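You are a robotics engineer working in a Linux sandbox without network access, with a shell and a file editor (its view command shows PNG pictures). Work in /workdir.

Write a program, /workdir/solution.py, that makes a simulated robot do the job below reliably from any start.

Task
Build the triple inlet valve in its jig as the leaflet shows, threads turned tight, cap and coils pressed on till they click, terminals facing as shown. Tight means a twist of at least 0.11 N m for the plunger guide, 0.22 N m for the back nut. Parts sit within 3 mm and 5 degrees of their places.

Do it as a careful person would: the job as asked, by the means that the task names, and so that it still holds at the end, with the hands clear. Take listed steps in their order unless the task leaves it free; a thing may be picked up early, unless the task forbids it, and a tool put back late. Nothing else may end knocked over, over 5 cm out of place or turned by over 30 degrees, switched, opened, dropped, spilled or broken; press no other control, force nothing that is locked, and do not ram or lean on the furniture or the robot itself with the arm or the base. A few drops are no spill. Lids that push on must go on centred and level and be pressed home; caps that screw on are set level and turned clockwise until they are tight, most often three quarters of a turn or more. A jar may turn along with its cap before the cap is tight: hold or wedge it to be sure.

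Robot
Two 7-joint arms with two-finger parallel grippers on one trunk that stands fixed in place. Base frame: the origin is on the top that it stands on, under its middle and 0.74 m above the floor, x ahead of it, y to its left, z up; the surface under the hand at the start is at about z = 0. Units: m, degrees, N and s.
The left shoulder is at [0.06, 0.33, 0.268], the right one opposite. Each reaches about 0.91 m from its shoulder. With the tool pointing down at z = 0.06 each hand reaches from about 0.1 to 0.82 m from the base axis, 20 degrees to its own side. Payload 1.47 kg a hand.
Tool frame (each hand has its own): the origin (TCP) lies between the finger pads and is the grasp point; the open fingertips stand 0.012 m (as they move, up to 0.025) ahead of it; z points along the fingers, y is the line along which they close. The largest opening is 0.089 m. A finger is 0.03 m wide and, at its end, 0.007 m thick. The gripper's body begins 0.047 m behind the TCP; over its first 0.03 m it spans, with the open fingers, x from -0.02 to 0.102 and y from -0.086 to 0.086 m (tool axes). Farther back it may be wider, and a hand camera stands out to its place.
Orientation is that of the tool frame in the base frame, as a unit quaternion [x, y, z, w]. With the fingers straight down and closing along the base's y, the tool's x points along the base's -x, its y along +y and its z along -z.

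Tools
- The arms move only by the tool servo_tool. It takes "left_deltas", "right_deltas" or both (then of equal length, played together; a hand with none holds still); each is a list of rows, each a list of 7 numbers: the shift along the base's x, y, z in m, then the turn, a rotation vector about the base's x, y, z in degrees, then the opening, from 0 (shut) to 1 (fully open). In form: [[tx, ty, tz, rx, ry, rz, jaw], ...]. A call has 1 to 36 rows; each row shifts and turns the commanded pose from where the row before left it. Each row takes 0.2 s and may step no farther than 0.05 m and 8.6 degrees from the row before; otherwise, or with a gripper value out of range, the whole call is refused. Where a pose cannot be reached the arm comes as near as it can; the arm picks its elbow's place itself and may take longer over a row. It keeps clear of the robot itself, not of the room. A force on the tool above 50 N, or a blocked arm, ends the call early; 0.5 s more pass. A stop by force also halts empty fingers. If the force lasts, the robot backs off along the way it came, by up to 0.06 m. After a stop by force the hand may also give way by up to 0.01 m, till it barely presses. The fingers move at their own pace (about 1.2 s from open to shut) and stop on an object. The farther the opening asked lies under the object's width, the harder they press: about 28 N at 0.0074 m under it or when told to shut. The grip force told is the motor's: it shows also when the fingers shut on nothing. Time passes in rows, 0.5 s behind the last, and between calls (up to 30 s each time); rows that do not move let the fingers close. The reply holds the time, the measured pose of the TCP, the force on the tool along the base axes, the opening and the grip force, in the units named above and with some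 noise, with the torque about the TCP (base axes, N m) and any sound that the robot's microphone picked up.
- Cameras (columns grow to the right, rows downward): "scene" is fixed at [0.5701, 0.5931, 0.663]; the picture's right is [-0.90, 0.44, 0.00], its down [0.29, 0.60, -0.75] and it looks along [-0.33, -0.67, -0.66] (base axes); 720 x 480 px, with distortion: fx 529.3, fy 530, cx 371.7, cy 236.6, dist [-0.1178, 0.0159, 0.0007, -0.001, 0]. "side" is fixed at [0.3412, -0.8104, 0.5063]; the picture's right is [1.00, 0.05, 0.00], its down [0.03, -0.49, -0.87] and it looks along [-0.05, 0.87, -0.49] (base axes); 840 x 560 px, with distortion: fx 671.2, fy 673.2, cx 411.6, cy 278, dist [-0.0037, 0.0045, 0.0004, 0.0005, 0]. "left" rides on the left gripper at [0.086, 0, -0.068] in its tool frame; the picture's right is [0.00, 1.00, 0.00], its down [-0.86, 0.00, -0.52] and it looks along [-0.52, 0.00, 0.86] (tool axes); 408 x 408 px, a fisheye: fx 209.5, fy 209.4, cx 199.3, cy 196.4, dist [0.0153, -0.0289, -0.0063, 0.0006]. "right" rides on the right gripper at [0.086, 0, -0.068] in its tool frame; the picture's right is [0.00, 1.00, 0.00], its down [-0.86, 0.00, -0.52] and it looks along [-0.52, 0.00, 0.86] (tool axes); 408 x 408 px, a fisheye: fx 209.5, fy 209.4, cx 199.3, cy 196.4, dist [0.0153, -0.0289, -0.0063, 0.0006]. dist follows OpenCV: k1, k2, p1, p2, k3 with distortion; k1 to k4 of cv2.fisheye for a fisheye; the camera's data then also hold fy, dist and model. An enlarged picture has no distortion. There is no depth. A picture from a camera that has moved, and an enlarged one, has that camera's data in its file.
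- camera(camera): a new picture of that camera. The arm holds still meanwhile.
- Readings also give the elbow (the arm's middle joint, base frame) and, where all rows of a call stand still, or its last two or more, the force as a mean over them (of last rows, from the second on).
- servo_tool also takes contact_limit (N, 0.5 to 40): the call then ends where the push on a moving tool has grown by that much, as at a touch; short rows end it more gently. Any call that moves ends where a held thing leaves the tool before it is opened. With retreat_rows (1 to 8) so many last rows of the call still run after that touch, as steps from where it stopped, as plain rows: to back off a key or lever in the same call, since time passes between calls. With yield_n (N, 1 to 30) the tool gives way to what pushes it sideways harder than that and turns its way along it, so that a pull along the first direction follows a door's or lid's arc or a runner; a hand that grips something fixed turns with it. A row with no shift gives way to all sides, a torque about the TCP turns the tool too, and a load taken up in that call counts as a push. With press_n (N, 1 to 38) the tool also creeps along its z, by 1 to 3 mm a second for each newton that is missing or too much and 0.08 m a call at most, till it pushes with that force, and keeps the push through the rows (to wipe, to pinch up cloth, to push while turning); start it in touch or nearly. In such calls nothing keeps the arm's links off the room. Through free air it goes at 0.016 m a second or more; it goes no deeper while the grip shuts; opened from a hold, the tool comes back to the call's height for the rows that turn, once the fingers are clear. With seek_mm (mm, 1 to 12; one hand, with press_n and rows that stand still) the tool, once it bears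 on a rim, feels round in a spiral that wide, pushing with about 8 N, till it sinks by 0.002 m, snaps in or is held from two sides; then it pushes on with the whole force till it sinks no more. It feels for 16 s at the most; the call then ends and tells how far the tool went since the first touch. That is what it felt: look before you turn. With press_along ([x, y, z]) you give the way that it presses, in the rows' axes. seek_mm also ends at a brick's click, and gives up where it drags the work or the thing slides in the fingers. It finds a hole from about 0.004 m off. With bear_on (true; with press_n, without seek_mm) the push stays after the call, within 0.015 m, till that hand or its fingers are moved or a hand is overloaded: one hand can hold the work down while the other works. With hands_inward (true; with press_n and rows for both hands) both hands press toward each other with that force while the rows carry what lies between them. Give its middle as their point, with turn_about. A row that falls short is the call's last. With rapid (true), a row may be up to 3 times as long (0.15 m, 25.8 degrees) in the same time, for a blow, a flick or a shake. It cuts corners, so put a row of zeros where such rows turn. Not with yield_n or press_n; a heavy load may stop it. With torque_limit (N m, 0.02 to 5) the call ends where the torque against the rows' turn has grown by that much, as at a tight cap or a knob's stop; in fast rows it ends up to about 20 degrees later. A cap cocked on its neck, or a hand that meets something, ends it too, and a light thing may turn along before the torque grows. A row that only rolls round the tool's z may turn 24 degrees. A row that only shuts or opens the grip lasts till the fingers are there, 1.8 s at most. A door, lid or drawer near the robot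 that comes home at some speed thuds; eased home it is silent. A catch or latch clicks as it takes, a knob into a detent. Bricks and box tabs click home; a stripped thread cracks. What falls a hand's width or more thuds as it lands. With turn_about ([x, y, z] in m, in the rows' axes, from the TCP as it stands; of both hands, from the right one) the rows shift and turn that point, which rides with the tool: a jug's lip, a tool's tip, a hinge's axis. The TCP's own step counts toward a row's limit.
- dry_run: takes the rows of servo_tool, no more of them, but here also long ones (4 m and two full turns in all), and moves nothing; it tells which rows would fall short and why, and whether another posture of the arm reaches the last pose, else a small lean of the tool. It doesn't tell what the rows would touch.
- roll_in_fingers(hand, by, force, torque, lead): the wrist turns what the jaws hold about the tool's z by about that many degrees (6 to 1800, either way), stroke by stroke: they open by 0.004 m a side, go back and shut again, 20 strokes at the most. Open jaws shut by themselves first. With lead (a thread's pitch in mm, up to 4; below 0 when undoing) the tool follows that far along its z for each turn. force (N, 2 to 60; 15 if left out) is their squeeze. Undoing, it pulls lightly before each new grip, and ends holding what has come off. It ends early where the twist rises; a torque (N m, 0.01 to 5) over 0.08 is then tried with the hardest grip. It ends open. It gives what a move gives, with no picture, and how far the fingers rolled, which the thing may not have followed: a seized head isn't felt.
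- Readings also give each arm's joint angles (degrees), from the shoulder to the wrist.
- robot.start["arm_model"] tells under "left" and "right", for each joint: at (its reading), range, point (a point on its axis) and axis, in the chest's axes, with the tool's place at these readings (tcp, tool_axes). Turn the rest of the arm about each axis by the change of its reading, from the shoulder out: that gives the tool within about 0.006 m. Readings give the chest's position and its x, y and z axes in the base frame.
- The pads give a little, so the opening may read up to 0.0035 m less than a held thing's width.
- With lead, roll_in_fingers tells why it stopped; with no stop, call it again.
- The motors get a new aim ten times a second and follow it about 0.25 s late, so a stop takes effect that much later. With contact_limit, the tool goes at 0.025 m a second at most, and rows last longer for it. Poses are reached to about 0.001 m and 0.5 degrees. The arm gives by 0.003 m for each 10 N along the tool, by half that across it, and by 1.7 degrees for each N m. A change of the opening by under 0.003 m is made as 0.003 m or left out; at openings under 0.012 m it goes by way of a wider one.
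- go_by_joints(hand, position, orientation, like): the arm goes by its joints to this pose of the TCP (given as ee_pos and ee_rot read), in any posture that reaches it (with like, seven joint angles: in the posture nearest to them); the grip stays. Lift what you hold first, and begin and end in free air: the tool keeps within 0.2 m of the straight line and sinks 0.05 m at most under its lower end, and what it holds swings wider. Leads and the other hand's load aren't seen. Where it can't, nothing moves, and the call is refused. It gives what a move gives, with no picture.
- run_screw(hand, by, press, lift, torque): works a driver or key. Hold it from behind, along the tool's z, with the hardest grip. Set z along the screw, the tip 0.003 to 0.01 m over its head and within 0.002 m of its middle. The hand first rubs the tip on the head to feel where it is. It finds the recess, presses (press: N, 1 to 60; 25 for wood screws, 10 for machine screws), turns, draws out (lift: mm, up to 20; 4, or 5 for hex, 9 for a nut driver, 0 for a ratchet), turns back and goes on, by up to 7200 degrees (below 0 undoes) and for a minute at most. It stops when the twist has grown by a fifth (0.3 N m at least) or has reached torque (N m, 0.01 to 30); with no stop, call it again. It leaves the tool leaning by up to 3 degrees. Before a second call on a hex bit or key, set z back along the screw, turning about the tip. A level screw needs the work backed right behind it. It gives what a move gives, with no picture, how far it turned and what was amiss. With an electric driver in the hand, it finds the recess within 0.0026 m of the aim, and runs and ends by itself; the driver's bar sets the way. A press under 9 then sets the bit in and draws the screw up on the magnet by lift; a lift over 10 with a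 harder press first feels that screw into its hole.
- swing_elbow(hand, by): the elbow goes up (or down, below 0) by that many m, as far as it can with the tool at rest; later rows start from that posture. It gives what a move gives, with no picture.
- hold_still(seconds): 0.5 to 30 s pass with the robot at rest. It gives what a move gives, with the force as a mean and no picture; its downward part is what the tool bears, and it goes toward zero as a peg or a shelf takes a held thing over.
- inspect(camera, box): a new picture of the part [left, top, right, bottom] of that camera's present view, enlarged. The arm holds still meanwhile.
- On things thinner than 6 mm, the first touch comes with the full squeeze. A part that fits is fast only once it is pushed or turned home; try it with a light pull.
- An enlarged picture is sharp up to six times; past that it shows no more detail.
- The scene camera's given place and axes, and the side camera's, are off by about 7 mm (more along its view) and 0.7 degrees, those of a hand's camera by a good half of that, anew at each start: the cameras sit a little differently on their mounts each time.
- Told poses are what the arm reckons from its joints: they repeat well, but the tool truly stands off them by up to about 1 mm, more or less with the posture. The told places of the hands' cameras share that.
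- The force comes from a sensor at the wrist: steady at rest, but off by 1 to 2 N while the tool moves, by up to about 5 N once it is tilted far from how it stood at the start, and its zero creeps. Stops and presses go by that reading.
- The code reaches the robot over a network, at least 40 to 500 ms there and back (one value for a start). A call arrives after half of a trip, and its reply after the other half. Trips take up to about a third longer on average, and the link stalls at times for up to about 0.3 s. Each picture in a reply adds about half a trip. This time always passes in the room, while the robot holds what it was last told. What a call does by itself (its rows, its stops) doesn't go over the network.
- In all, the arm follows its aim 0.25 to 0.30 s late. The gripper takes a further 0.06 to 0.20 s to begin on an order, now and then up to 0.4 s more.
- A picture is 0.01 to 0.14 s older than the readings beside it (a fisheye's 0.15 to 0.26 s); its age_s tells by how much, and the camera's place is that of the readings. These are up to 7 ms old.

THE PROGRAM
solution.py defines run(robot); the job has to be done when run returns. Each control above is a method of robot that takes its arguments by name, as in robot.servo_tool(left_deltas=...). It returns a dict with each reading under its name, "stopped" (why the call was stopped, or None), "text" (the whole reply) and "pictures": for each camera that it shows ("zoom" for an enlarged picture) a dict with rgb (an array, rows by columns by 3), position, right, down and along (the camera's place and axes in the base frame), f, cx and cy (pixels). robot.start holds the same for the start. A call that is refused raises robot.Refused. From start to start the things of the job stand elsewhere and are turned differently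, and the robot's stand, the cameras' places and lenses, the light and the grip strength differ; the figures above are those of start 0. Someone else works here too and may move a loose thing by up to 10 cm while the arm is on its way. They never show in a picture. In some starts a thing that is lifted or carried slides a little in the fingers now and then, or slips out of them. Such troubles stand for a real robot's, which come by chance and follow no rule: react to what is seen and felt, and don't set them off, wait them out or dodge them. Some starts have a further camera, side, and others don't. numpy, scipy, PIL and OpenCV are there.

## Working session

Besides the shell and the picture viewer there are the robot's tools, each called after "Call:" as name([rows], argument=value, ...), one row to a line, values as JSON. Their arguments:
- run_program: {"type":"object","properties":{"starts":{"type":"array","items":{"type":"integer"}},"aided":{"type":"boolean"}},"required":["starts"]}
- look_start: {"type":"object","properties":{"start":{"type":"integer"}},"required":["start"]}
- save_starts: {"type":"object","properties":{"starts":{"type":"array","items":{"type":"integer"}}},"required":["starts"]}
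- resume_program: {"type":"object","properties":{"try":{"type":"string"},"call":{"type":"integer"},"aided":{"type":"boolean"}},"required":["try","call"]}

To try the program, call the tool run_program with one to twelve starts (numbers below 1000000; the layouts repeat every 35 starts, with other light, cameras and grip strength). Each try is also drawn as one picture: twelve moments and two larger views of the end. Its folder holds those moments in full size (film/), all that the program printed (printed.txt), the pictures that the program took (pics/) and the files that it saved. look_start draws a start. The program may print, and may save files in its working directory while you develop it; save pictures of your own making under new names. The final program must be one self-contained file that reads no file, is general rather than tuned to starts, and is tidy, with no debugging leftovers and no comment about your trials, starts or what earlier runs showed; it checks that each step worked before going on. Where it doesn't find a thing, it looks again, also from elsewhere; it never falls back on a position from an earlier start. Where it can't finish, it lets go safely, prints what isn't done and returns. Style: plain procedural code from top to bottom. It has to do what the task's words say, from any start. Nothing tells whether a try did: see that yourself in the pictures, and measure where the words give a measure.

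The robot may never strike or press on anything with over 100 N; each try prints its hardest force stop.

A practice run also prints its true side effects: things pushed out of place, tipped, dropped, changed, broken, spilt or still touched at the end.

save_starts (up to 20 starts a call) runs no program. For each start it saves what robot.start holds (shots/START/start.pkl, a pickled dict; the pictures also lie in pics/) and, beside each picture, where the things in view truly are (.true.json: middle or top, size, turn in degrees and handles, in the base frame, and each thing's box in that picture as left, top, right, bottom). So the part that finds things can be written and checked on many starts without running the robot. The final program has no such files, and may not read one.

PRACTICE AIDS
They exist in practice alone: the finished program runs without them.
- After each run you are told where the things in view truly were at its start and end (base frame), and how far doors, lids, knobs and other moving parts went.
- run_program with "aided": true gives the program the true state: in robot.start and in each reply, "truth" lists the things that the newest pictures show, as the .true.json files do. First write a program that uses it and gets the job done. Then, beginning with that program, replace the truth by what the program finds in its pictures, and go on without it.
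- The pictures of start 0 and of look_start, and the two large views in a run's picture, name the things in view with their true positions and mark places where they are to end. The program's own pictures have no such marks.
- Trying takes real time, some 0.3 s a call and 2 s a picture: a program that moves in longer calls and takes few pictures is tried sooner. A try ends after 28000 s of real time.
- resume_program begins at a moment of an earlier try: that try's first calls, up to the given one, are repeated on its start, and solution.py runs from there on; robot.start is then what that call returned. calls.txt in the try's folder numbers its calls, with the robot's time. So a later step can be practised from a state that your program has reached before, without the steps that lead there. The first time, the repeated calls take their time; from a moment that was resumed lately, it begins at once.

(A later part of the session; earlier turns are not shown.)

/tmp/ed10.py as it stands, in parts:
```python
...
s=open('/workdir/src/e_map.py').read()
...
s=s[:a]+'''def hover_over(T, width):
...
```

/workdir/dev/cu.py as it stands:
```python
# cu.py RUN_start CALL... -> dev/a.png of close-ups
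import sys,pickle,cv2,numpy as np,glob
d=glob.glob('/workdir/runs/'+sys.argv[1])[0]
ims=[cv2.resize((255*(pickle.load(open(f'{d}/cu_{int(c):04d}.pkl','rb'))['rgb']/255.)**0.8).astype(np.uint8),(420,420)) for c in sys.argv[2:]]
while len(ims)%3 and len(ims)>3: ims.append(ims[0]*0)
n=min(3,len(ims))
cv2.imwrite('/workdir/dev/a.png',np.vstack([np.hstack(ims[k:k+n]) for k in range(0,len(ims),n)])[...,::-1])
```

```bash
cd /workdir; cat > dev/rep3.sh <<'E'
# compact timeline: step starts and unusual events
for d in /workdir/runs/$1; do echo "== $(basename $d) $(grep -E '^END' $d/log.txt)"; awk '/^[0-9]+ t[0-9]+ /{t=$2} /^=== step/{printf "[%s %s] ", $3, t} /^(PRINT|WRONG|EXAM|SLID [^c])/{ if ($0 !~ /PROBE|survey1 |is built/) {sub(/Setback with the [a-z]*: /,""); sub(/PRINT /,""); if ($1=="EXAM") {printf "E%s:%s@%s ", $2,$3,$4} else printf "%s | ", substr($0,1,75)}}' $d/log.txt | cut -c1-${2:-2500}; echo; done
E
sh dev/rep3.sh 038_start27;  sh dev/rep3.sh 038_start62; sh dev/rep3.sh 038_start3 2000; sh dev/rep3.sh 038_start38
```

```text
== 038_start27 END t3917 cpu 438 mem 464
Eno:plunger@c236 Eyes:plunger@c248 [1 t597] [2 t658] [3 t839] [4 t878] [5 t917] [6 t978] [7 t1030] [8 t1139] [9 t1241] [10 t1293] [11 t1345] [12 t1398] Eyes:guide@c802 [13 t1652] Eyes:guide@c902 [14 t1917] Eno:guide@c1000 c1000 the guide is not where it was seen. | c1024 survey2 10 guide | Eyes:guide@c1036 c1044 NUDGE True | Eyes:guide@c1057 c1065 NUDGE True | Eyes:guide@c1078 c1086 NUDGE True | Eyes:guide@c1099 c1107 NUDGE True | Eyes:guide@c1120 c1128 NUDGE True | Eyes:guide@c1143 c1151 NUDGE True | Eyes:guide@c1164 c1172 NUDGE True | Eyes:guide@c1189 c1197 NUDGE True | Eyes:guide@c1210 c1218 NUDGE True | Eyes:guide@c1231 c1239 NUDGE True | Eyes:guide@c1252 c1260 NUDGE True | Eyes:guide@c1273 c1281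 NUDGE True | c1281 the guide could not be brought into a good grip. | Eyes:guide@c1299 c1307 NUDGE True | Eyes:guide@c1320 c1328 NUDGE True | Eyes:guide@c1341 c1349 NUDGE True | Eyes:guide@c1362 c1370 NUDGE True | Eyes:guide@c1383 c1391 NUDGE True | Eyes:guide@c1404 c1412 NUDGE True | Eyes:guide@c1425 c1433 NUDGE True | Eyes:guide@c1446 c1454 NUDGE True | Eyes:guide@c1467 c1475 NUDGE True | Eyes:guide@c1488 c1496 NUDGE True | Eyes:guide@c1509 c1517 NUDGE True | Eyes:guide@c1530 c1538 NUDGE True | c1538 the guide could not be brought into a good grip. | Eyes:guide@c1556 c1564 NUDGE True | Eyes:guide@c1577 c1585 NUDGE True | Eyes:guide@c1598 c1606 NUDGE True | Eyes:guide@c1619 c1627 NUDGE True | Eyes:guide@c1640 c1648 NUDGE True | Eyes:guide@c1661 c1669 NUDGE True | Eyes:guide@c1682 c1690 NUDGE True | Eyes:guide@c1703 c1711 NUDGE True | Eyes:guide@c1724 c1732 NUDGE True | Eyes:guide@c1749 c1757 NUDGE True | Eyes:guide@c1774 c1782 NUDGE True | Eyes:guide@c1795 c1803 NUDGE True | c1803 the guide could not be brought into a good grip. | c1809 CRASH   File "solution.py", line 1930, in take_step     if DEV['t']>D | 

== 038_start62 END t3076 cpu 335 mem 568
Eno:plunger@c234 c394 survey2 95 plunger | [1 t710] SLID bracket [ 0.4 -0.   1.7] [ 0.  -0.1  0. ] | [2 t766] [3 t941] [4 t978] [5 t1014] c615 the left hand did not arrive: stopped in row 16 (left hand): the held  | c643 survey3 10 cap plunger | Eyes:cap@c655 Eno:plunger@c671 Eno:plunger@c683 Eno:plunger@c695 Eno:plunger@c707 [6 t1299] [7 t1357] [8 t1444] [9 t1539] c920 the plunger did not come up. | c945 survey4 10 plunger | Eyes:plunger@c957 Eyes:plunger@c969 Eno:plunger@c981 Eno:plunger@c995 [10 t1753] [11 t1806] c1210 survey5 90 plunger | Eyes:plunger@c1226 c1226 NUDGE False | c1226 no hand can get at the plunger. | c1232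 NUDGE False | c1232 no hand can get at the plunger. | c1234 NUDGE False | c1234 no hand can get at the plunger. | c1236 NUDGE False | c1236 no hand can get at the plunger. | c1238 NUDGE False | c1238 no hand can get at the plunger. | c1240 SKIP plunger | [12 t2114] Eyes:guide@c1276 [13 t2362] Eyes:guide@c1378 [14 t2628] [15 t2818] [16 t2936] [17 t3007] 

== 038_start3 END t3978 cpu 283 mem 480
Eyes:plunger@c257 [1 t524] [2 t581] [3 t790] [4 t831] [5 t888] [6 t950] [7 t1009] [8 t1066] [9 t1139] [10 t1182] [11 t1254] [12 t1336] Eyes:guide@c743 [13 t1580] Eyes:guide@c843 c862 the right hand did not arrive: it fell short. | [14 t1855] c956 the right hand did not arrive: it fell short. | c970 the right hand did not arrive: it fell short. | [15 t2163] [16 t2250] [17 t2317] c1295 the right hand did not arrive: it fell short. | EBAD:coil@c1317 c1372 NUDGE True | EBAD:coil@c1396 c1462 NUDGE True | Eyes:coil@c1488 c1555 NUDGE True | Eyes:coil@c1581 c1665 NUDGE True | Eyes:coil@c1679 c2476 NUDGE True | Eyes:coil@c2485 c3189 NUDGE True | Eyes:coil@c3198 c3415 the right hand did not arrive: it fell short. | c3436 the right hand did not arrive: it fell short. | c3445 CRASH   File "solution.py", line 1930, in take_step     if DEV['t']>D | 

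== 038_start38 END t3315 cpu 207 mem 481
[1 t402] [2 t458] [3 t658] [4 t712] [5 t786] Eno:cap@c459 c459 the cap is not where it was seen. | c489 survey2 10 cap | Eyes:cap@c523 [6 t978] c608 the diaphragm is not in its place. | c636 survey3 10 diaphragm | Eno:diaphragm@c649 Eno:diaphragm@c667 c692 the diaphragm did not go into its place. | SLID diaphragm [-2.4 -0.1 -0.3] [0.  2.4 0. ] | c732 the diaphragm did not go into its place. | SLID diaphragm [-1.6  0.   3.7] [ 0.  -5.9 -0. ] | c768 the diaphragm did not get down to its place. | SLID diaphragm [-2.5  0.  -0.3] [ 0.  -3.5 -0. ] | c804 the diaphragm did not get down to its place. | SLID diaphragm [-2.3  0.  -0.3] [ 0.  -2.1  0. ] | c819 SKIP diaphragm | [7 t1446] [8 t1501] [9 t1560] SLID plunger [ 0.9  0.1 -0.1] [-0.   1.3 -0. ] | [10 t1617] [11 t1718] [12 t1792] Eyes:guide@c1096 c1141 the guide did not go into its place. | c1178 the guide did not go into its place. | c1215 the guide did not go into its place. | SLID guide [-1.5  0.1  0.8] [-0.  -2.1 -0. ] | [13 t2257] Eyes:guide@c1376 SLID guide [-0.7  0.1 -0.3] [ 0.  0. -0.] | [14 t2577] [15 t2775] [16 t2858] [17 t2922] EBAD:coil@c1727 c1788 NUDGE True | Eyes:coil@c1812 c1895 NUDGE True | Eyes:coil@c1912 c2097 the right hand did not arrive: it fell short. | c2118 the right hand did not arrive: it fell short. | c2134 CRASH   File "solution.py", line 1930, in take_step     if DEV['t']>D | 
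```

```bash
cd /workdir; . dev/show.sh; cat dev/show.sh; show 038_start38 572 608 130 | grep -v 'dry_run'; grep -n 'LOWER diap\|SEAT diap\|PLAN diap\|LOOK diap' runs/038_start38/log.txt | cut -c1-120 | head -12
```

```text
show () 
{ 
    awk -v a=$2 -v b=$3 '{n=$1+0; if($1 ~ /^[0-9]+$/) c=n} c>=a && c<=b' runs/$1/log.txt | grep -v -E "locate|   fit" | cut -c1-${4:-200}
}
572 t976 servo r 2  [359.3 -0.2 151.3] F 1 -1 -0.6 w37.2 g0 j 2 50 1  
573 t978 servo r 2  [359.4 -0.2 151.3] F 1 -1 -0.6 w70.0 g0 j 2 50 1  
SEAT cap right rise -0.2 score 0.89
=== step 6 ('diaphragm', (0, -50.0)) call 575 cpu 94
PLAN diaphragm [250.  27.   6.] up 1.00 right w 13 [ 62. 405.  33.   2.   0.] gap 240 -> up 1.00 cpu 0.0
578 t982 servo r 2  [359.4 -0.2 151.3] F 1 -1 -0.4 w21.1 g0 j 2 50 1  
580 t985 servo r 10  [250.4 27.3 87.1] F 1 -0 -0.5 w21.1 g0 j 2 37 -3  
581 t987 servo r 2  [250.6 27.4 87.3] F 1 -0 -0.4 w55.2 g0 j 2 37 -4  
LOOK diaphragm c582 [250.  28.   6.] tilt 0 truth [250.  27.   7.] 0 
583 t990 servo r 2  [250.6 27.4 87.2] F 1 -0 -0.4 w27.2 g0 j 2 37 -4  
585 t993 servo r 12 conta=5 [250.1 27.5 32.8] F 1 -1 -0.3 w27.2 g0 j 15 29 -13  
586 t996 servo r 2  [250.1 27.4 33.0] F 1 -1 0.1 w9.7 g7 j 15 29 -13  
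588 t998 servo r 4  [250.4 28.2 87.8] F 0 -1 -0.7 w9.7 g7 j 2 38 -3  
591 t1001 servo r 11  [304.2 -49.1 118.3] F 0 -1 -0.5 w10.4 g0 j -12 44 10 stopped in row 11 (right hand): the held thing left the
592 t1003 servo r 2  [304.3 -49.0 118.2] F 0 -1 -0.4 w19.2 g0 j -12 44 10  
593 t1005 servo r 4  [304.8 -48.2 173.4] F 1 -0 -0.5 w19.2 g0 j -16 55 13  
595 t1006 servo r 3  [305.0 -51.0 130.4] F 0 -1 -0.7 w19.2 g0 j -14 46 11  
596 t1008 servo r 2  [305.3 -50.0 130.2] F 0 -1 -0.2 w70.0 g0 j -14 46 11  
600 t1013 servo r 11  [305.4 -49.9 130.6] F 0 -1 -0.3 w70.0 g0 j -18 47 -46  
601 t1014 servo r 2  [305.4 -49.9 130.7] F 1 -1 -0.3 w70.0 g0 j -18 47 -45  
605 t1020 servo r 19  [305.3 -49.6 130.6] F 0 -1 -0.2 w70.0 g0 j -10 45 68  
606 t1021 servo r 2  [305.3 -49.5 131.0] F 0 -1 -0.2 w70.0 g0 j -10 45 68  
SEAT diaphragm x rise none score 0.50
PRINT c608 Setback with the diaphragm: the diaphragm is not in its place.
556:PLAN diaphragm [250.  27.   6.] up 1.00 right w 13 [ 62. 405.  33.   2.   0.] gap 240 -> up 1.00 cpu 0.0
563:LOOK diaphragm c582 [250.  28.   6.] tilt 0 truth [250.  27.   7.] 0 
611:SEAT diaphragm x rise none score 0.50
664:PLAN diaphragm [191. 123.   6.] up 1.00 right w 13 [ 74. 471.  33.   3.   0.] gap 139 -> up 1.00 cpu 0.1
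672:LOOK diaphragm c677 [191. 122.   6.] tilt 0 truth [191. 122.   7.] 0 
709:PLAN diaphragm [176. -32.   6.] up 1.00 left w 13 [-72. 380.  33.   5.   0.] gap 215 -> up 1.00 cpu 0.1
717:LOOK diaphragm c717 [176. -30.   6.] tilt 0 truth [175. -30.   7.] 0 
752:PLAN diaphragm [176. -32.   6.] up 1.00 left w 13 [-72. 380.  33. -12.   0.] gap 223 -> up 1.00 cpu 0.1
760:LOOK diaphragm c755 [178. -35.   6.] tilt 0 truth [178. -35.   7.] 0 
793:PLAN diaphragm [176. -32.   6.] up 1.00 left w 13 [-72. 380.  33. -14.   0.] gap 223 -> up 1.00 cpu 0.0
801:LOOK diaphragm c791 [176. -34.   6.] tilt 0 truth [176. -34.   7.] 0 
836:PLAN diaphragm [176. -32.   6.] up 1.00 left w 13 [-72. 380.  33.  -2.   0.] gap 219 -> up 1.00 cpu 0.0
```

```bash
cd /workdir; awk '/^587 |fit 587/,/^610 /' runs/038_start38/log.txt | grep 'fit\|locate' | cut -c1-110 | head -16; grep -E '^EXAM.*diaph' runs/038_start38/log.txt; ls runs/038_start38/cu_059[0-9]* runs/038_start38/cu_060*; python3 dev/cu.py 038_start38 587 597 598 603 608 684 2>&1 | tail -1
```

```text
   fit 587 diaphragm share 0.54 moved [-0.43  0.53  0.  ] [-0. -0.  0.] [250.5  27.   -0. ]
   fit 597 body share 0.51 moved [0.28 0.21 0.  ] [ 0.   0.  -0.2] [305.4   0.4   7.8]
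   fit 598 diaphragm share 0.23 moved [ 0.03  0.29 -0.31] [-0. -0.  0.] [305.7 -49.8  44.4]
   locate diaphragm 0.32
   fit 598 diaphragm share 0.24 moved [0.05 0.27 1.45] [-0. -0.  0.] [305.7 -49.8  45.6]
   locate diaphragm 0.33
   fit 598 diaphragm share 0.23 moved [0.08 0.18 1.81] [-0. -0.  0.] [305.7 -49.7  48.2]
   locate diaphragm 0.34
   fit 598 diaphragm share 0.23 moved [ 0.02 -0.11  0.39] [-0. -0.  0.] [305.4 -49.6  53.7]
   locate diaphragm 0.33
   fit 602 body share 0.56 moved [-0.  -0.1 -0. ] [ 0.  0. -0.] [3.053e+02 3.000e-01 7.800e+00]
   fit 603 diaphragm share 0.36 moved [-0.   -0.23  0.07] [ 0.  0. -0.] [305.2 -49.8  44. ]
   locate diaphragm 0.50
   fit 603 diaphragm share 0.40 moved [0.1  0.12 2.11] [ 0.  0. -0.] [305.5 -49.6  44.9]
   locate diaphragm 0.50
   fit 603 diaphragm share 0.38 moved [0.16 0.11 2.95] [ 0.  0. -0.] [305.4 -49.5  47.1]
EXAM no diaphragm c649 [278. -30.  14.] tilt 106 truth [302. -44.  57.] 19 0.40 [0.19 0.17] 2s
EXAM no diaphragm c667 [391.  81.  15.] tilt 90 truth [412. 168.   7.] 0 0.41 [0.2  0.18] 3s
runs/038_start38/cu_0597.pkl
runs/038_start38/cu_0598.pkl
runs/038_start38/cu_0602.pkl
runs/038_start38/cu_0603.pkl
runs/038_start38/cu_0607.pkl
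runs/038_start38/cu_0608.pkl
FileNotFoundError: [Errno 2] No such file or directory: '/workdir/runs/038_start38/cu_0684.pkl'
```

```bash
cd /workdir; ls runs/038_start38/cu_068* | tr '\n' ' '; python3 dev/cu.py 038_start38 587 598 603 608 $(ls runs/038_start38/cu_068* | tail -2 | sed 's/.*cu_0//; s/.pkl//')
```

```text
runs/038_start38/cu_0682.pkl runs/038_start38/cu_0687.pkl runs/038_start38/cu_0688.pkl 
```

View /workdir/dev/a.png

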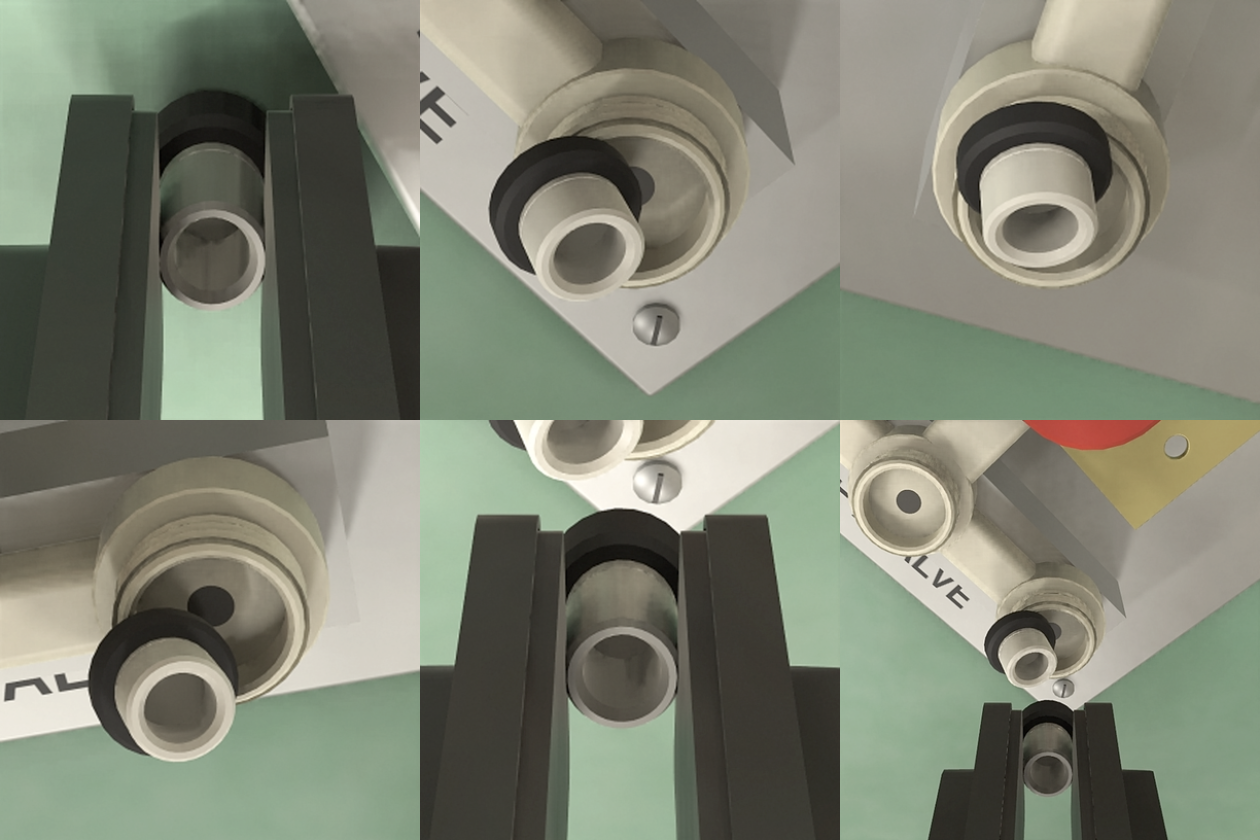

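```bash
cd /workdir; . dev/show.sh; grep -E '^(SEAT|LOWER) (plun|guid|diap)' runs/038_start38/log.txt | cut -c1-48 | tr '\n' ';'; echo; show 038_start38 1136 1141 230 | grep -v dry_run; show 038_start38 1175 1178 230 | grep -v dry_run;  ls runs/038_start38/cu_11[3-9]* runs/038_start38/cu_12[0-6]* | sed 's/.*cu_//; s/.pkl//' | tr '\n' ' '; echo; grep -E '^EXAM' runs/038_start27/log.txt | sed -n '5,12p' | cut -c1-110; show 038_start27 1078 1086 150
```

```text
SEAT diaphragm x rise none score 0.50;LOWER diap left foot 36.1;SEAT diaphragm left rise -0.3 score 0.78;SEAT diaphragm left rise -0.2 score 0.78;LOWER diap left foot 34.5;SEAT diaphragm left rise 0.5 score 0.78;SEAT diaphragm left rise 0.8 score 0.78;LOWER plun left foot 43.4;SEAT plunger left rise 0.3 score 0.55;LOWER plun right foot 41.4;SEAT plunger right rise -1.2 score 0.62;LOWER plun right foot 42.3;SEAT plunger right rise -0.4 score 0.68;LOWER guid left foot 38.4;SEAT guide left rise 5.0 score 0.70;SEAT guide left rise 2.1 score 0.70;LOWER guid left foot 37.9;SEAT guide left rise 4.7 score 0.72;SEAT guide left rise 1.0 score 0.73;LOWER guid right foot 38.3;SEAT guide right rise 4.5 score 0.70;SEAT guide right rise 0.3 score 0.72;
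1138 t1930 servo r 3  [306.0 -50.7 140.0] F 0 -2 -0.5 w12.7 g23 j 2 47 -8  
1139 t1931 servo r 3  [305.8 -50.6 131.3] F 0 -1 -0.5 w12.7 g23 j 1 45 -7  
1140 t1933 servo r 15 conta=4 [306.4 -49.6 118.9] F 0 -2 0.0 w12.7 g23 j 1 42 -7 stopped in row 6 (right hand): TOUCH 
1141 t1951 servo r 3 press=9 seek_=3 [307.4 -50.8 118.6] F 1 -1 8.1 w12.7 g23 j 1 42 -8 the right tool went since the first touch: [0.0006, -0.0016, -0.0003] 
PRINT c1141 Setback with the guide: the guide did not go into its place.
1175 t2003 servo r 3  [306.1 -49.4 140.4] F 0 -1 -0.6 w12.5 g22 j 8 47 -13  
1176 t2004 servo r 3  [306.2 -49.6 130.7] F 0 -1 -0.4 w12.5 g21 j 8 45 -12  
1177 t2006 servo r 15 conta=4 [306.9 -49.4 119.0] F 0 -2 0.6 w12.5 g21 j 7 42 -11 stopped in row 7 (right hand): TOUCH 
1178 t2024 servo r 3 press=9 seek_=3 [309.7 -49.4 118.4] F 1 -1 6.9 w12.5 g21 j 7 42 -12 the right tool went since the first touch: [0.0024, -0.0009, -0.0006] 
PRINT c1178 Setback with the guide: the guide did not go into its place.
1131 1136 1137 1148 1163 1168 1173 1174 1185 1200 1205 1210 1211 1224 1225 1241 1246 1251 1252 1261 1262 
EXAM no guide c1000 [378. 554.  15.] tilt 90 truth [429. 611.  12.] 106 0.00 [0.01 0.01] 1s
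EXAM yes guide c1036 [429. 612.  12.] tilt 106 truth [429. 611.  12.] 106 0.59 [0.41 0.12] 5s
EXAM yes guide c1057 [429. 611.  12.] tilt 106 truth [429. 611.  12.] 106 0.62 [0.53 0.12] 5s
EXAM yes guide c1078 [429. 611.  12.] tilt 106 truth [429. 611.  12.] 106 0.63 [0.49 0.11] 5s
EXAM yes guide c1099 [429. 611.  12.] tilt 106 truth [429. 611.  12.] 106 0.62 [0.47 0.11] 6s
EXAM yes guide c1120 [429. 611.  12.] tilt 106 truth [429. 611.  12.] 106 0.62 [0.51 0.12] 6s
EXAM yes guide c1143 [429. 611.  12.] tilt 106 truth [429. 611.  12.] 106 0.62 [0.49 0.1 ] 6s
EXAM yes guide c1164 [429. 611.  12.] tilt 106 truth [429. 611.  12.] 106 0.62 [0.55 0.08] 6s
1079 dry_run left every row is in reach
1080 t2146 servo l 2  [405.7 613.8 127.6] F -0 0 -0.1 w0.0 g23 j 3 46 107  
1081 dry_run left every row is in reach
1082 t2150 servo l 11  [400.9 603.7 100.6] F 0 0 -0.1 w0.0 g22 j 46 11 115  
1083 t2152 servo l 6  [418.3 608.7 59.8] F 0 0 0.0 w0.0 g23 j 72 13 93  
1084 t2154 servo l 8 conta=3 [418.4 609.0 49.7] F -0 0 0.7 w0.0 g23 j 80 12 87 stopped in row 7 (left hand): TOUCH 
1085 t2157 servo l 10 conta=10 [383.7 611.7 49.8] F 0 0 0.1 w0.0 g23 j 81 13 81  
1086 t2159 servo l 4  [364.7 606.2 100.2] F 0 0 0.2 w0.0 g23 j 43 11 112  
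PRINT c1086 NUDGE True
```

```bash
cd /workdir; python3 dev/cu.py 038_start38 1137 1174 1211 1252 1261 1262; cp dev/a.png dev/b.png; python3 dev/cu.py 038_start27 $(ls runs/038_start27/cu_10[67]* | sed 's/.*cu_//; s/.pkl//' | tail -3); python3 - <<'E'
import cv2,numpy as np
a=cv2.imread('/workdir/dev/a.png'); b=cv2.imread('/workdir/dev/b.png'); cv2.imwrite('/workdir/dev/a.png',np.vstack([b,a]))
E
```

```text
(no output)
```

View /workdir/dev/a.png

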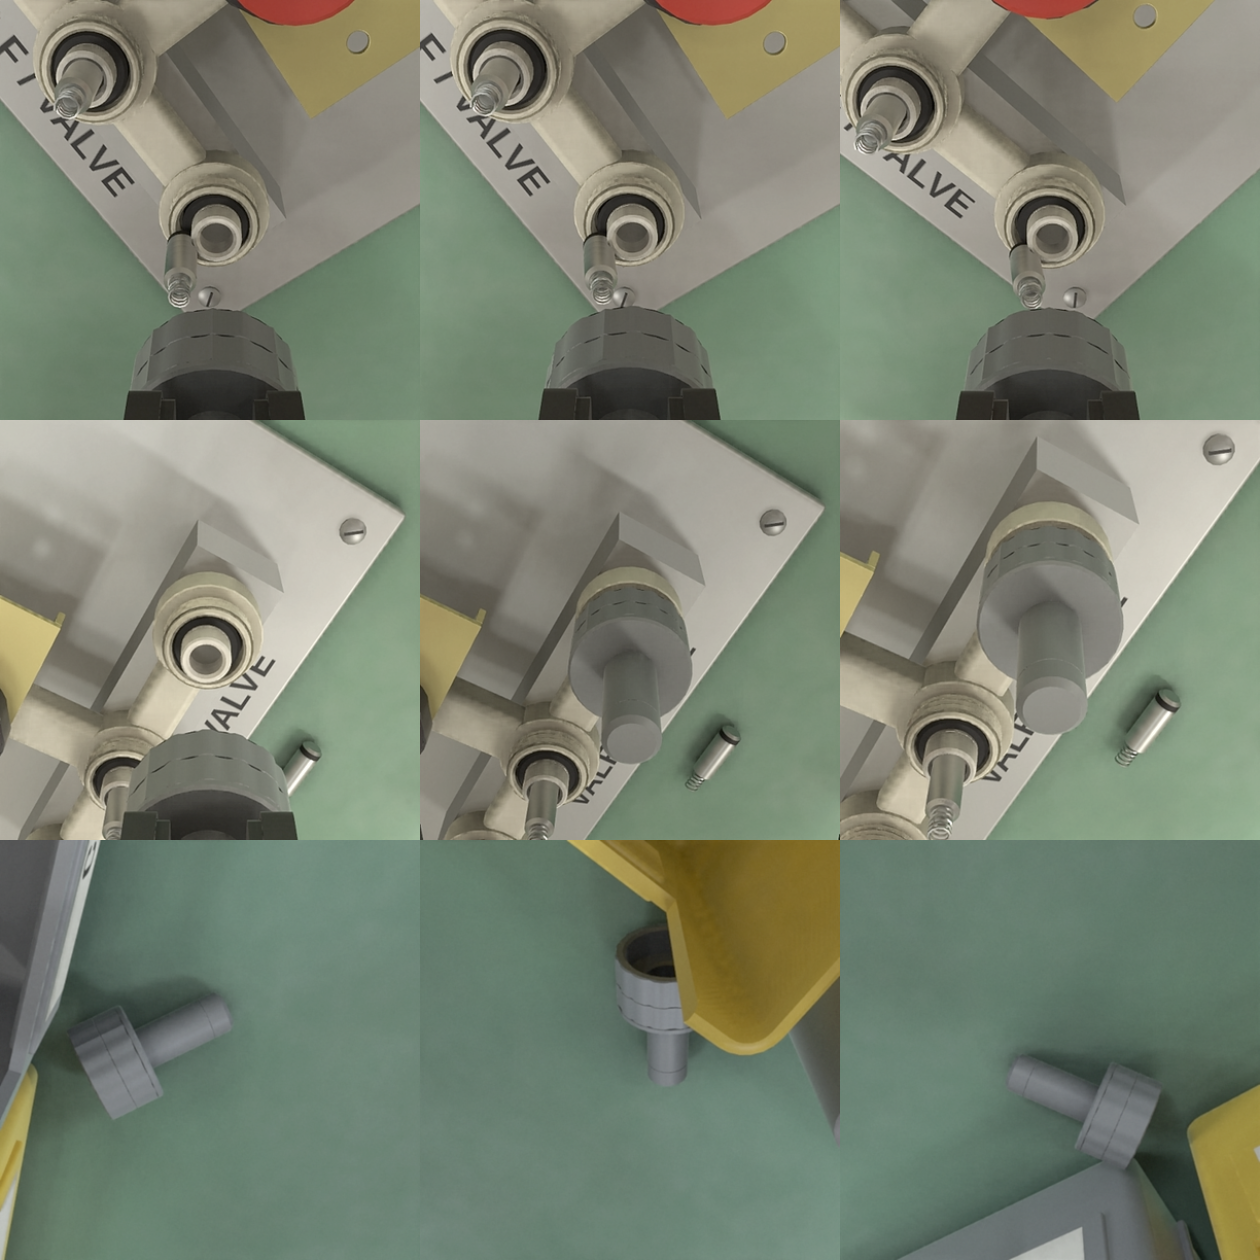

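```bash
cd /workdir; wc src/*; cat src/g_survey*
```

```text
   56   160  1252 src/a_head.py
  139  1124  8259 src/b_shapes.py
  200  1434 11010 src/c_vision.py
  232  1733 13251 src/d_search.py
  178  1222  9021 src/e_map.py
  242  1310 10865 src/f_arm.py
  167  1114  9007 src/g_survey.py
  124  1038  7461 src/h_grip.py
  256  1541 12582 src/i_handle.py
  191  1191  9822 src/j_mount.py
   93   387  3486 src/z_run.py
 1878 12254 96016 total

# ---------------------------------------------------------------- the first look round

def covered(hand, T, cells):
    """Which of these points of the ground the tiles show from a tool pose."""
    eye = T @ ARM[hand]['mount']
    q, sight = apply(inverse(eye), cells), eye[:2, 3] - cells[:, :2]
    seen = (abs(q[:, 0]) < 0.5 * q[:, 2]) & (q[:, 1] > -0.72 * q[:, 2]) & (q[:, 1] < 0.24 * q[:, 2])
    for post in POSTS:
        along = np.clip(((post - cells[:, :2]) * sight).sum(1) / (sight * sight).sum(1), 0, 1)
        seen &= norm(cells[:, :2] + along[:, None] * sight - post, axis=1) > 55
    return seen


def survey(around, reach):
    """Pictures the mat within reach of a point from above, each place twice, from stations drawn afresh."""
    pics, cells = [], GROUND[::12, ::12].reshape(-1, 3)
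    cells = cells[norm((cells - around)[:, :2], axis=1) < reach]
    wanted, hands = np.ones(len(cells)), HANDS if around[1] >= 0 else HANDS[::-1]
    for hand in hands:
        park(other(hand))
        set_opening(hand, FULL_OPENING)
        spots = [from_stance(hand, v) for v in DICE.uniform((-145, 200, TRAVEL_HEIGHT, -130, 0), (145, 680, TRAVEL_HEIGHT, 130, 0), (700, 5))]
        sights = np.array([covered(hand, T, cells) for T in spots], float)
        mine = (cells[:, 1] * SIDE_OF[hand] > -60) | (hand == hands[-1] or reach < 300)
        for _ in range(40):
            on_mat = ndimage.maximum_filter(MAP['bare'], 15) & MAP['bench']
            worth = sights @ (wanted * mine * on_mat[tuple(np.array(map_cells(cells)) // CELL)])
            effort = [norm((stance(hand, T) - stance(hand, ARM[hand]['pose'])) * (1, 0.2, 0, 0.5, 0)) for T in spots]
            order = np.argsort(-worth / (np.array(effort) + 150))
            k = next((k for k in order[:150] if worth[k] > min(12, 0.1 * len(cells)) and way_round(hand, [spots[k]])), None)
            if k is None:
                break
            way = way_to(hand, spots[k])
            if way:
                follow(hand, way, 2)
                pics += tiles(hand)
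                wanted = np.where(sights[k] > 0, np.where(wanted == 1, 0.3, 0), wanted)
                note_ground(pics[-5:])
                map_clutter()
            sights[k] = 0
    return pics


def calibrate(hand):
    """Finds how the camera really sits on the hand, from views of the jig from several sides."""
    jig, arm, model = all_of('jig')[0], ARM[hand], MODELS['jig']
    aim = apply(jig['pose'], (15, 0, 20))
    park(other(hand))
    set_opening(hand, FULL_OPENING)
    pics = []
    for twist, lean, distance in ((135, 0, 215), (90, 25, 230), (45, 0, 200), (0, -12, 215), (0, 25, 200),
                                  (-45, 0, 240), (-90, 25, 200), (-90, 0, 215), (-135, 0, 215)):
        spot = raised(hand, viewpoint(hand, aim, bearing_of(hand, aim) + twist * SIDE_OF[hand], lean, distance))
        way = comfortable(hand, spot) and way_to(hand, spot)
        if way:
            follow(hand, way, 3)
            pics.append(close_up(hand, aim, 95, suits=('large', 'small')))
    if len(pics) < 4:
        raise Setback('the %s hand cannot look at the jig' % hand)
    T, told = jig['pose'], arm['mount']
    for first in (True, False, False):
        views = []
        for pic in pics:
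            pic['eye'], hidden = pic['tool'] @ arm['mount'], finger_blockers(pic)
            own = locate('jig', pic, T, 20, jig, (8, 8, 8, 0.5, 0.5, 2))[1] if first else T
            views += [(pic, *m) for m in fit(model, own, [pic], (2, 2, 2, 0.5, 0.5, 0.5), [hidden])[2]]

        def misses(x):
            mount, place = arm['mount'] @ pose(x[:3], turn(*x[3:6])), T @ pose(x[6:9], turn(z=x[9]))
            return np.concatenate([((project(dict(pic, eye=pic['tool'] @ mount), apply(place, points)) - pixels)
                                    * normals).sum(1) * weights for pic, points, pixels, normals, weights in views])

        x = least_squares(misses, np.zeros(10), loss='soft_l1', f_scale=0.5).x
        arm['mount'], T = arm['mount'] @ pose(x[:3], turn(*x[3:6])), T @ pose(x[6:9], turn(z=x[9]))
    if np.median(abs(misses(np.zeros(10)))) > 0.5:
        arm['mount'] = told
        forget(jig)
        raise Setback('the %s camera does not make out the jig' % hand)
    jig['pose'], arm['calibrated'] = T, True
    MAP['pictures'] += pics


def look_into_holes(pics):
    """A plunger that stands in one of the jig's holes shows no more than its spring, so it needs a look of its own."""
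    for y in CUPS:
        finds = [locate('plunger', pic, all_of('jig')[0]['pose'] @ pose((0, y, 6)), 2) for pic in pics]
        add_finding(dict(kind='plunger', score=np.mean([score for score, _ in finds]), loose=True,
                         pose=pose(np.median([T[:3, 3] for _, T in finds], 0))))


# ---------------------------------------------------------------- looking again

def views_round(thing):
    """Close pictures of a thing from up to three sides, those first that nothing stands before."""
    middle, model, pics = middle_of(thing), MODELS[thing['kind']], []
    points, others = apply(thing['pose'], model['rough'][::8]), [(MODELS[t['kind']], t['pose']) for t in THINGS if t is not thing]
    map_room()
    for leans, hand in itertools.product(((0,), (-20, 20, -35)), sorted(HANDS, key=lambda hand: abs(norm(middle[:2] - SHOULDER[hand]) - 380))):
        spots = [raised(hand, viewpoint(hand, middle, bearing_of(hand, middle) + twist, lean, 150 + model['radius']))
                 for lean in leans for twist in (-110, 0, 110, 55, -55, -155, 155)]
        eyes = [(T @ ARM[hand]['mount'])[:3, 3] for T in spots]
        for spot, eye in sorted(zip(spots, eyes), key=lambda view: round(-3 * unblocked(points, view[1], others).mean())):
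            if (len(pics) < 3 and comfortable(hand, spot) and norm(eye - middle) < 240 + model['radius']
                    and all(norm(eye - pic['eye'][:3, 3]) > 50 for pic in pics)):
                park(other(hand))
                way = way_to(hand, spot, width=FULL_OPENING)
                if way:
                    set_opening(hand, FULL_OPENING)
                    follow(hand, way, 3)
                    pics.append(close_up(hand, middle, model['radius'] + 35))
    return pics


def settled(kind, T):
    """A pose that is close to one of the thing's rests is taken for that rest."""
    model = MODELS[kind]
    up = max(unit(np.array(LOOKS[kind]['rests'] + LOOKS[kind]['odd'], float)), key=lambda up: up @ T[2, :3])
    rest = resting(kind, Rotation.align_vectors([UP], [T[:3, :3] @ up])[0].as_matrix() @ T[:3, :3], apply(T, model['middle']))
    return rest if norm(apply(rest, model['rough']) - apply(T, model['rough']), axis=1).max() < 2.5 else T


def examine(thing):
    """Finds how a thing lies that may have fallen; if it is not there at all, forgets it and gives False."""
    kind, model, pics = thing['kind'], MODELS[thing['kind']], views_round(thing)
    score, share, hidden = 0, 0, [blockers_in(pic, thing) for pic in pics]
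    if pics:
        score, T = search(kind, pics, middle_of(thing), 25, True, True, thing)
        twin = T @ pose(model['middle'], turn(x=180)) @ pose(-model['middle'])
        fits = [fit(model, guess, pics, (3, 3, 3, 5, 5, 5), hidden, start=max(1.0, model['radius'] / 20)) for guess in (T, twin)]
        T, share, _ = max(fits, key=lambda f: (f[1] - 0.35) * sum(len(points) for points, *_ in f[2]))
    if score + share / 2 < 0.76:
        MAP['empty'].append((kind, middle_of(thing)))
        forget(thing)
        return False
    thing.update(pose=settled(kind, T), score=SURE + 0.05, fallen=False, examined=True)
    return True


def missing():
    return [kind for kind in LOOKS if kind != 'stand' and len(all_of(kind)) < LOOKS[kind]['count']]


def follow_leads(pics, around, reach):
    """Searches pictures for all that is missing, however it may lie, and examines the likeliest places."""
    taken = cv2.dilate(heights_of(THINGS), disc(1))
    for kind in missing():
        found = []
        for new in sightings(kind, pics, True):
            middle = middle_of(new)
            seen_empty = any(k == kind and norm((at - middle)[:2]) < 12 for k, at in MAP['empty'])
            if new['score'] > (LIKELY + 0.04 if seen_empty else 0.5) and middle[2] > taken[map_cells(middle)] - 3:
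                found.append(new)
            if sum(t['score'] > 0.72 for t in found) + len(all_of(kind)) >= LOOKS[kind]['count']:
                break
        examined = []
        for new in sorted(found, key=lambda t: 0.1 * norm(middle_of(t) - around) / reach - t['score']):
            if kind in missing() and len(examined) < 6 and all(norm(middle_of(new) - middle_of(t)) > 15 for t in examined):
                THINGS.append(new)
                examined.append(new)
                if examine(new) and any(t is not new and norm(middle_of(new) - middle_of(t)) < 7 for t in THINGS):
                    forget(new)
    map_clutter()


def look_again(around, reach):
    follow_leads(survey(around, reach), around, reach)
```

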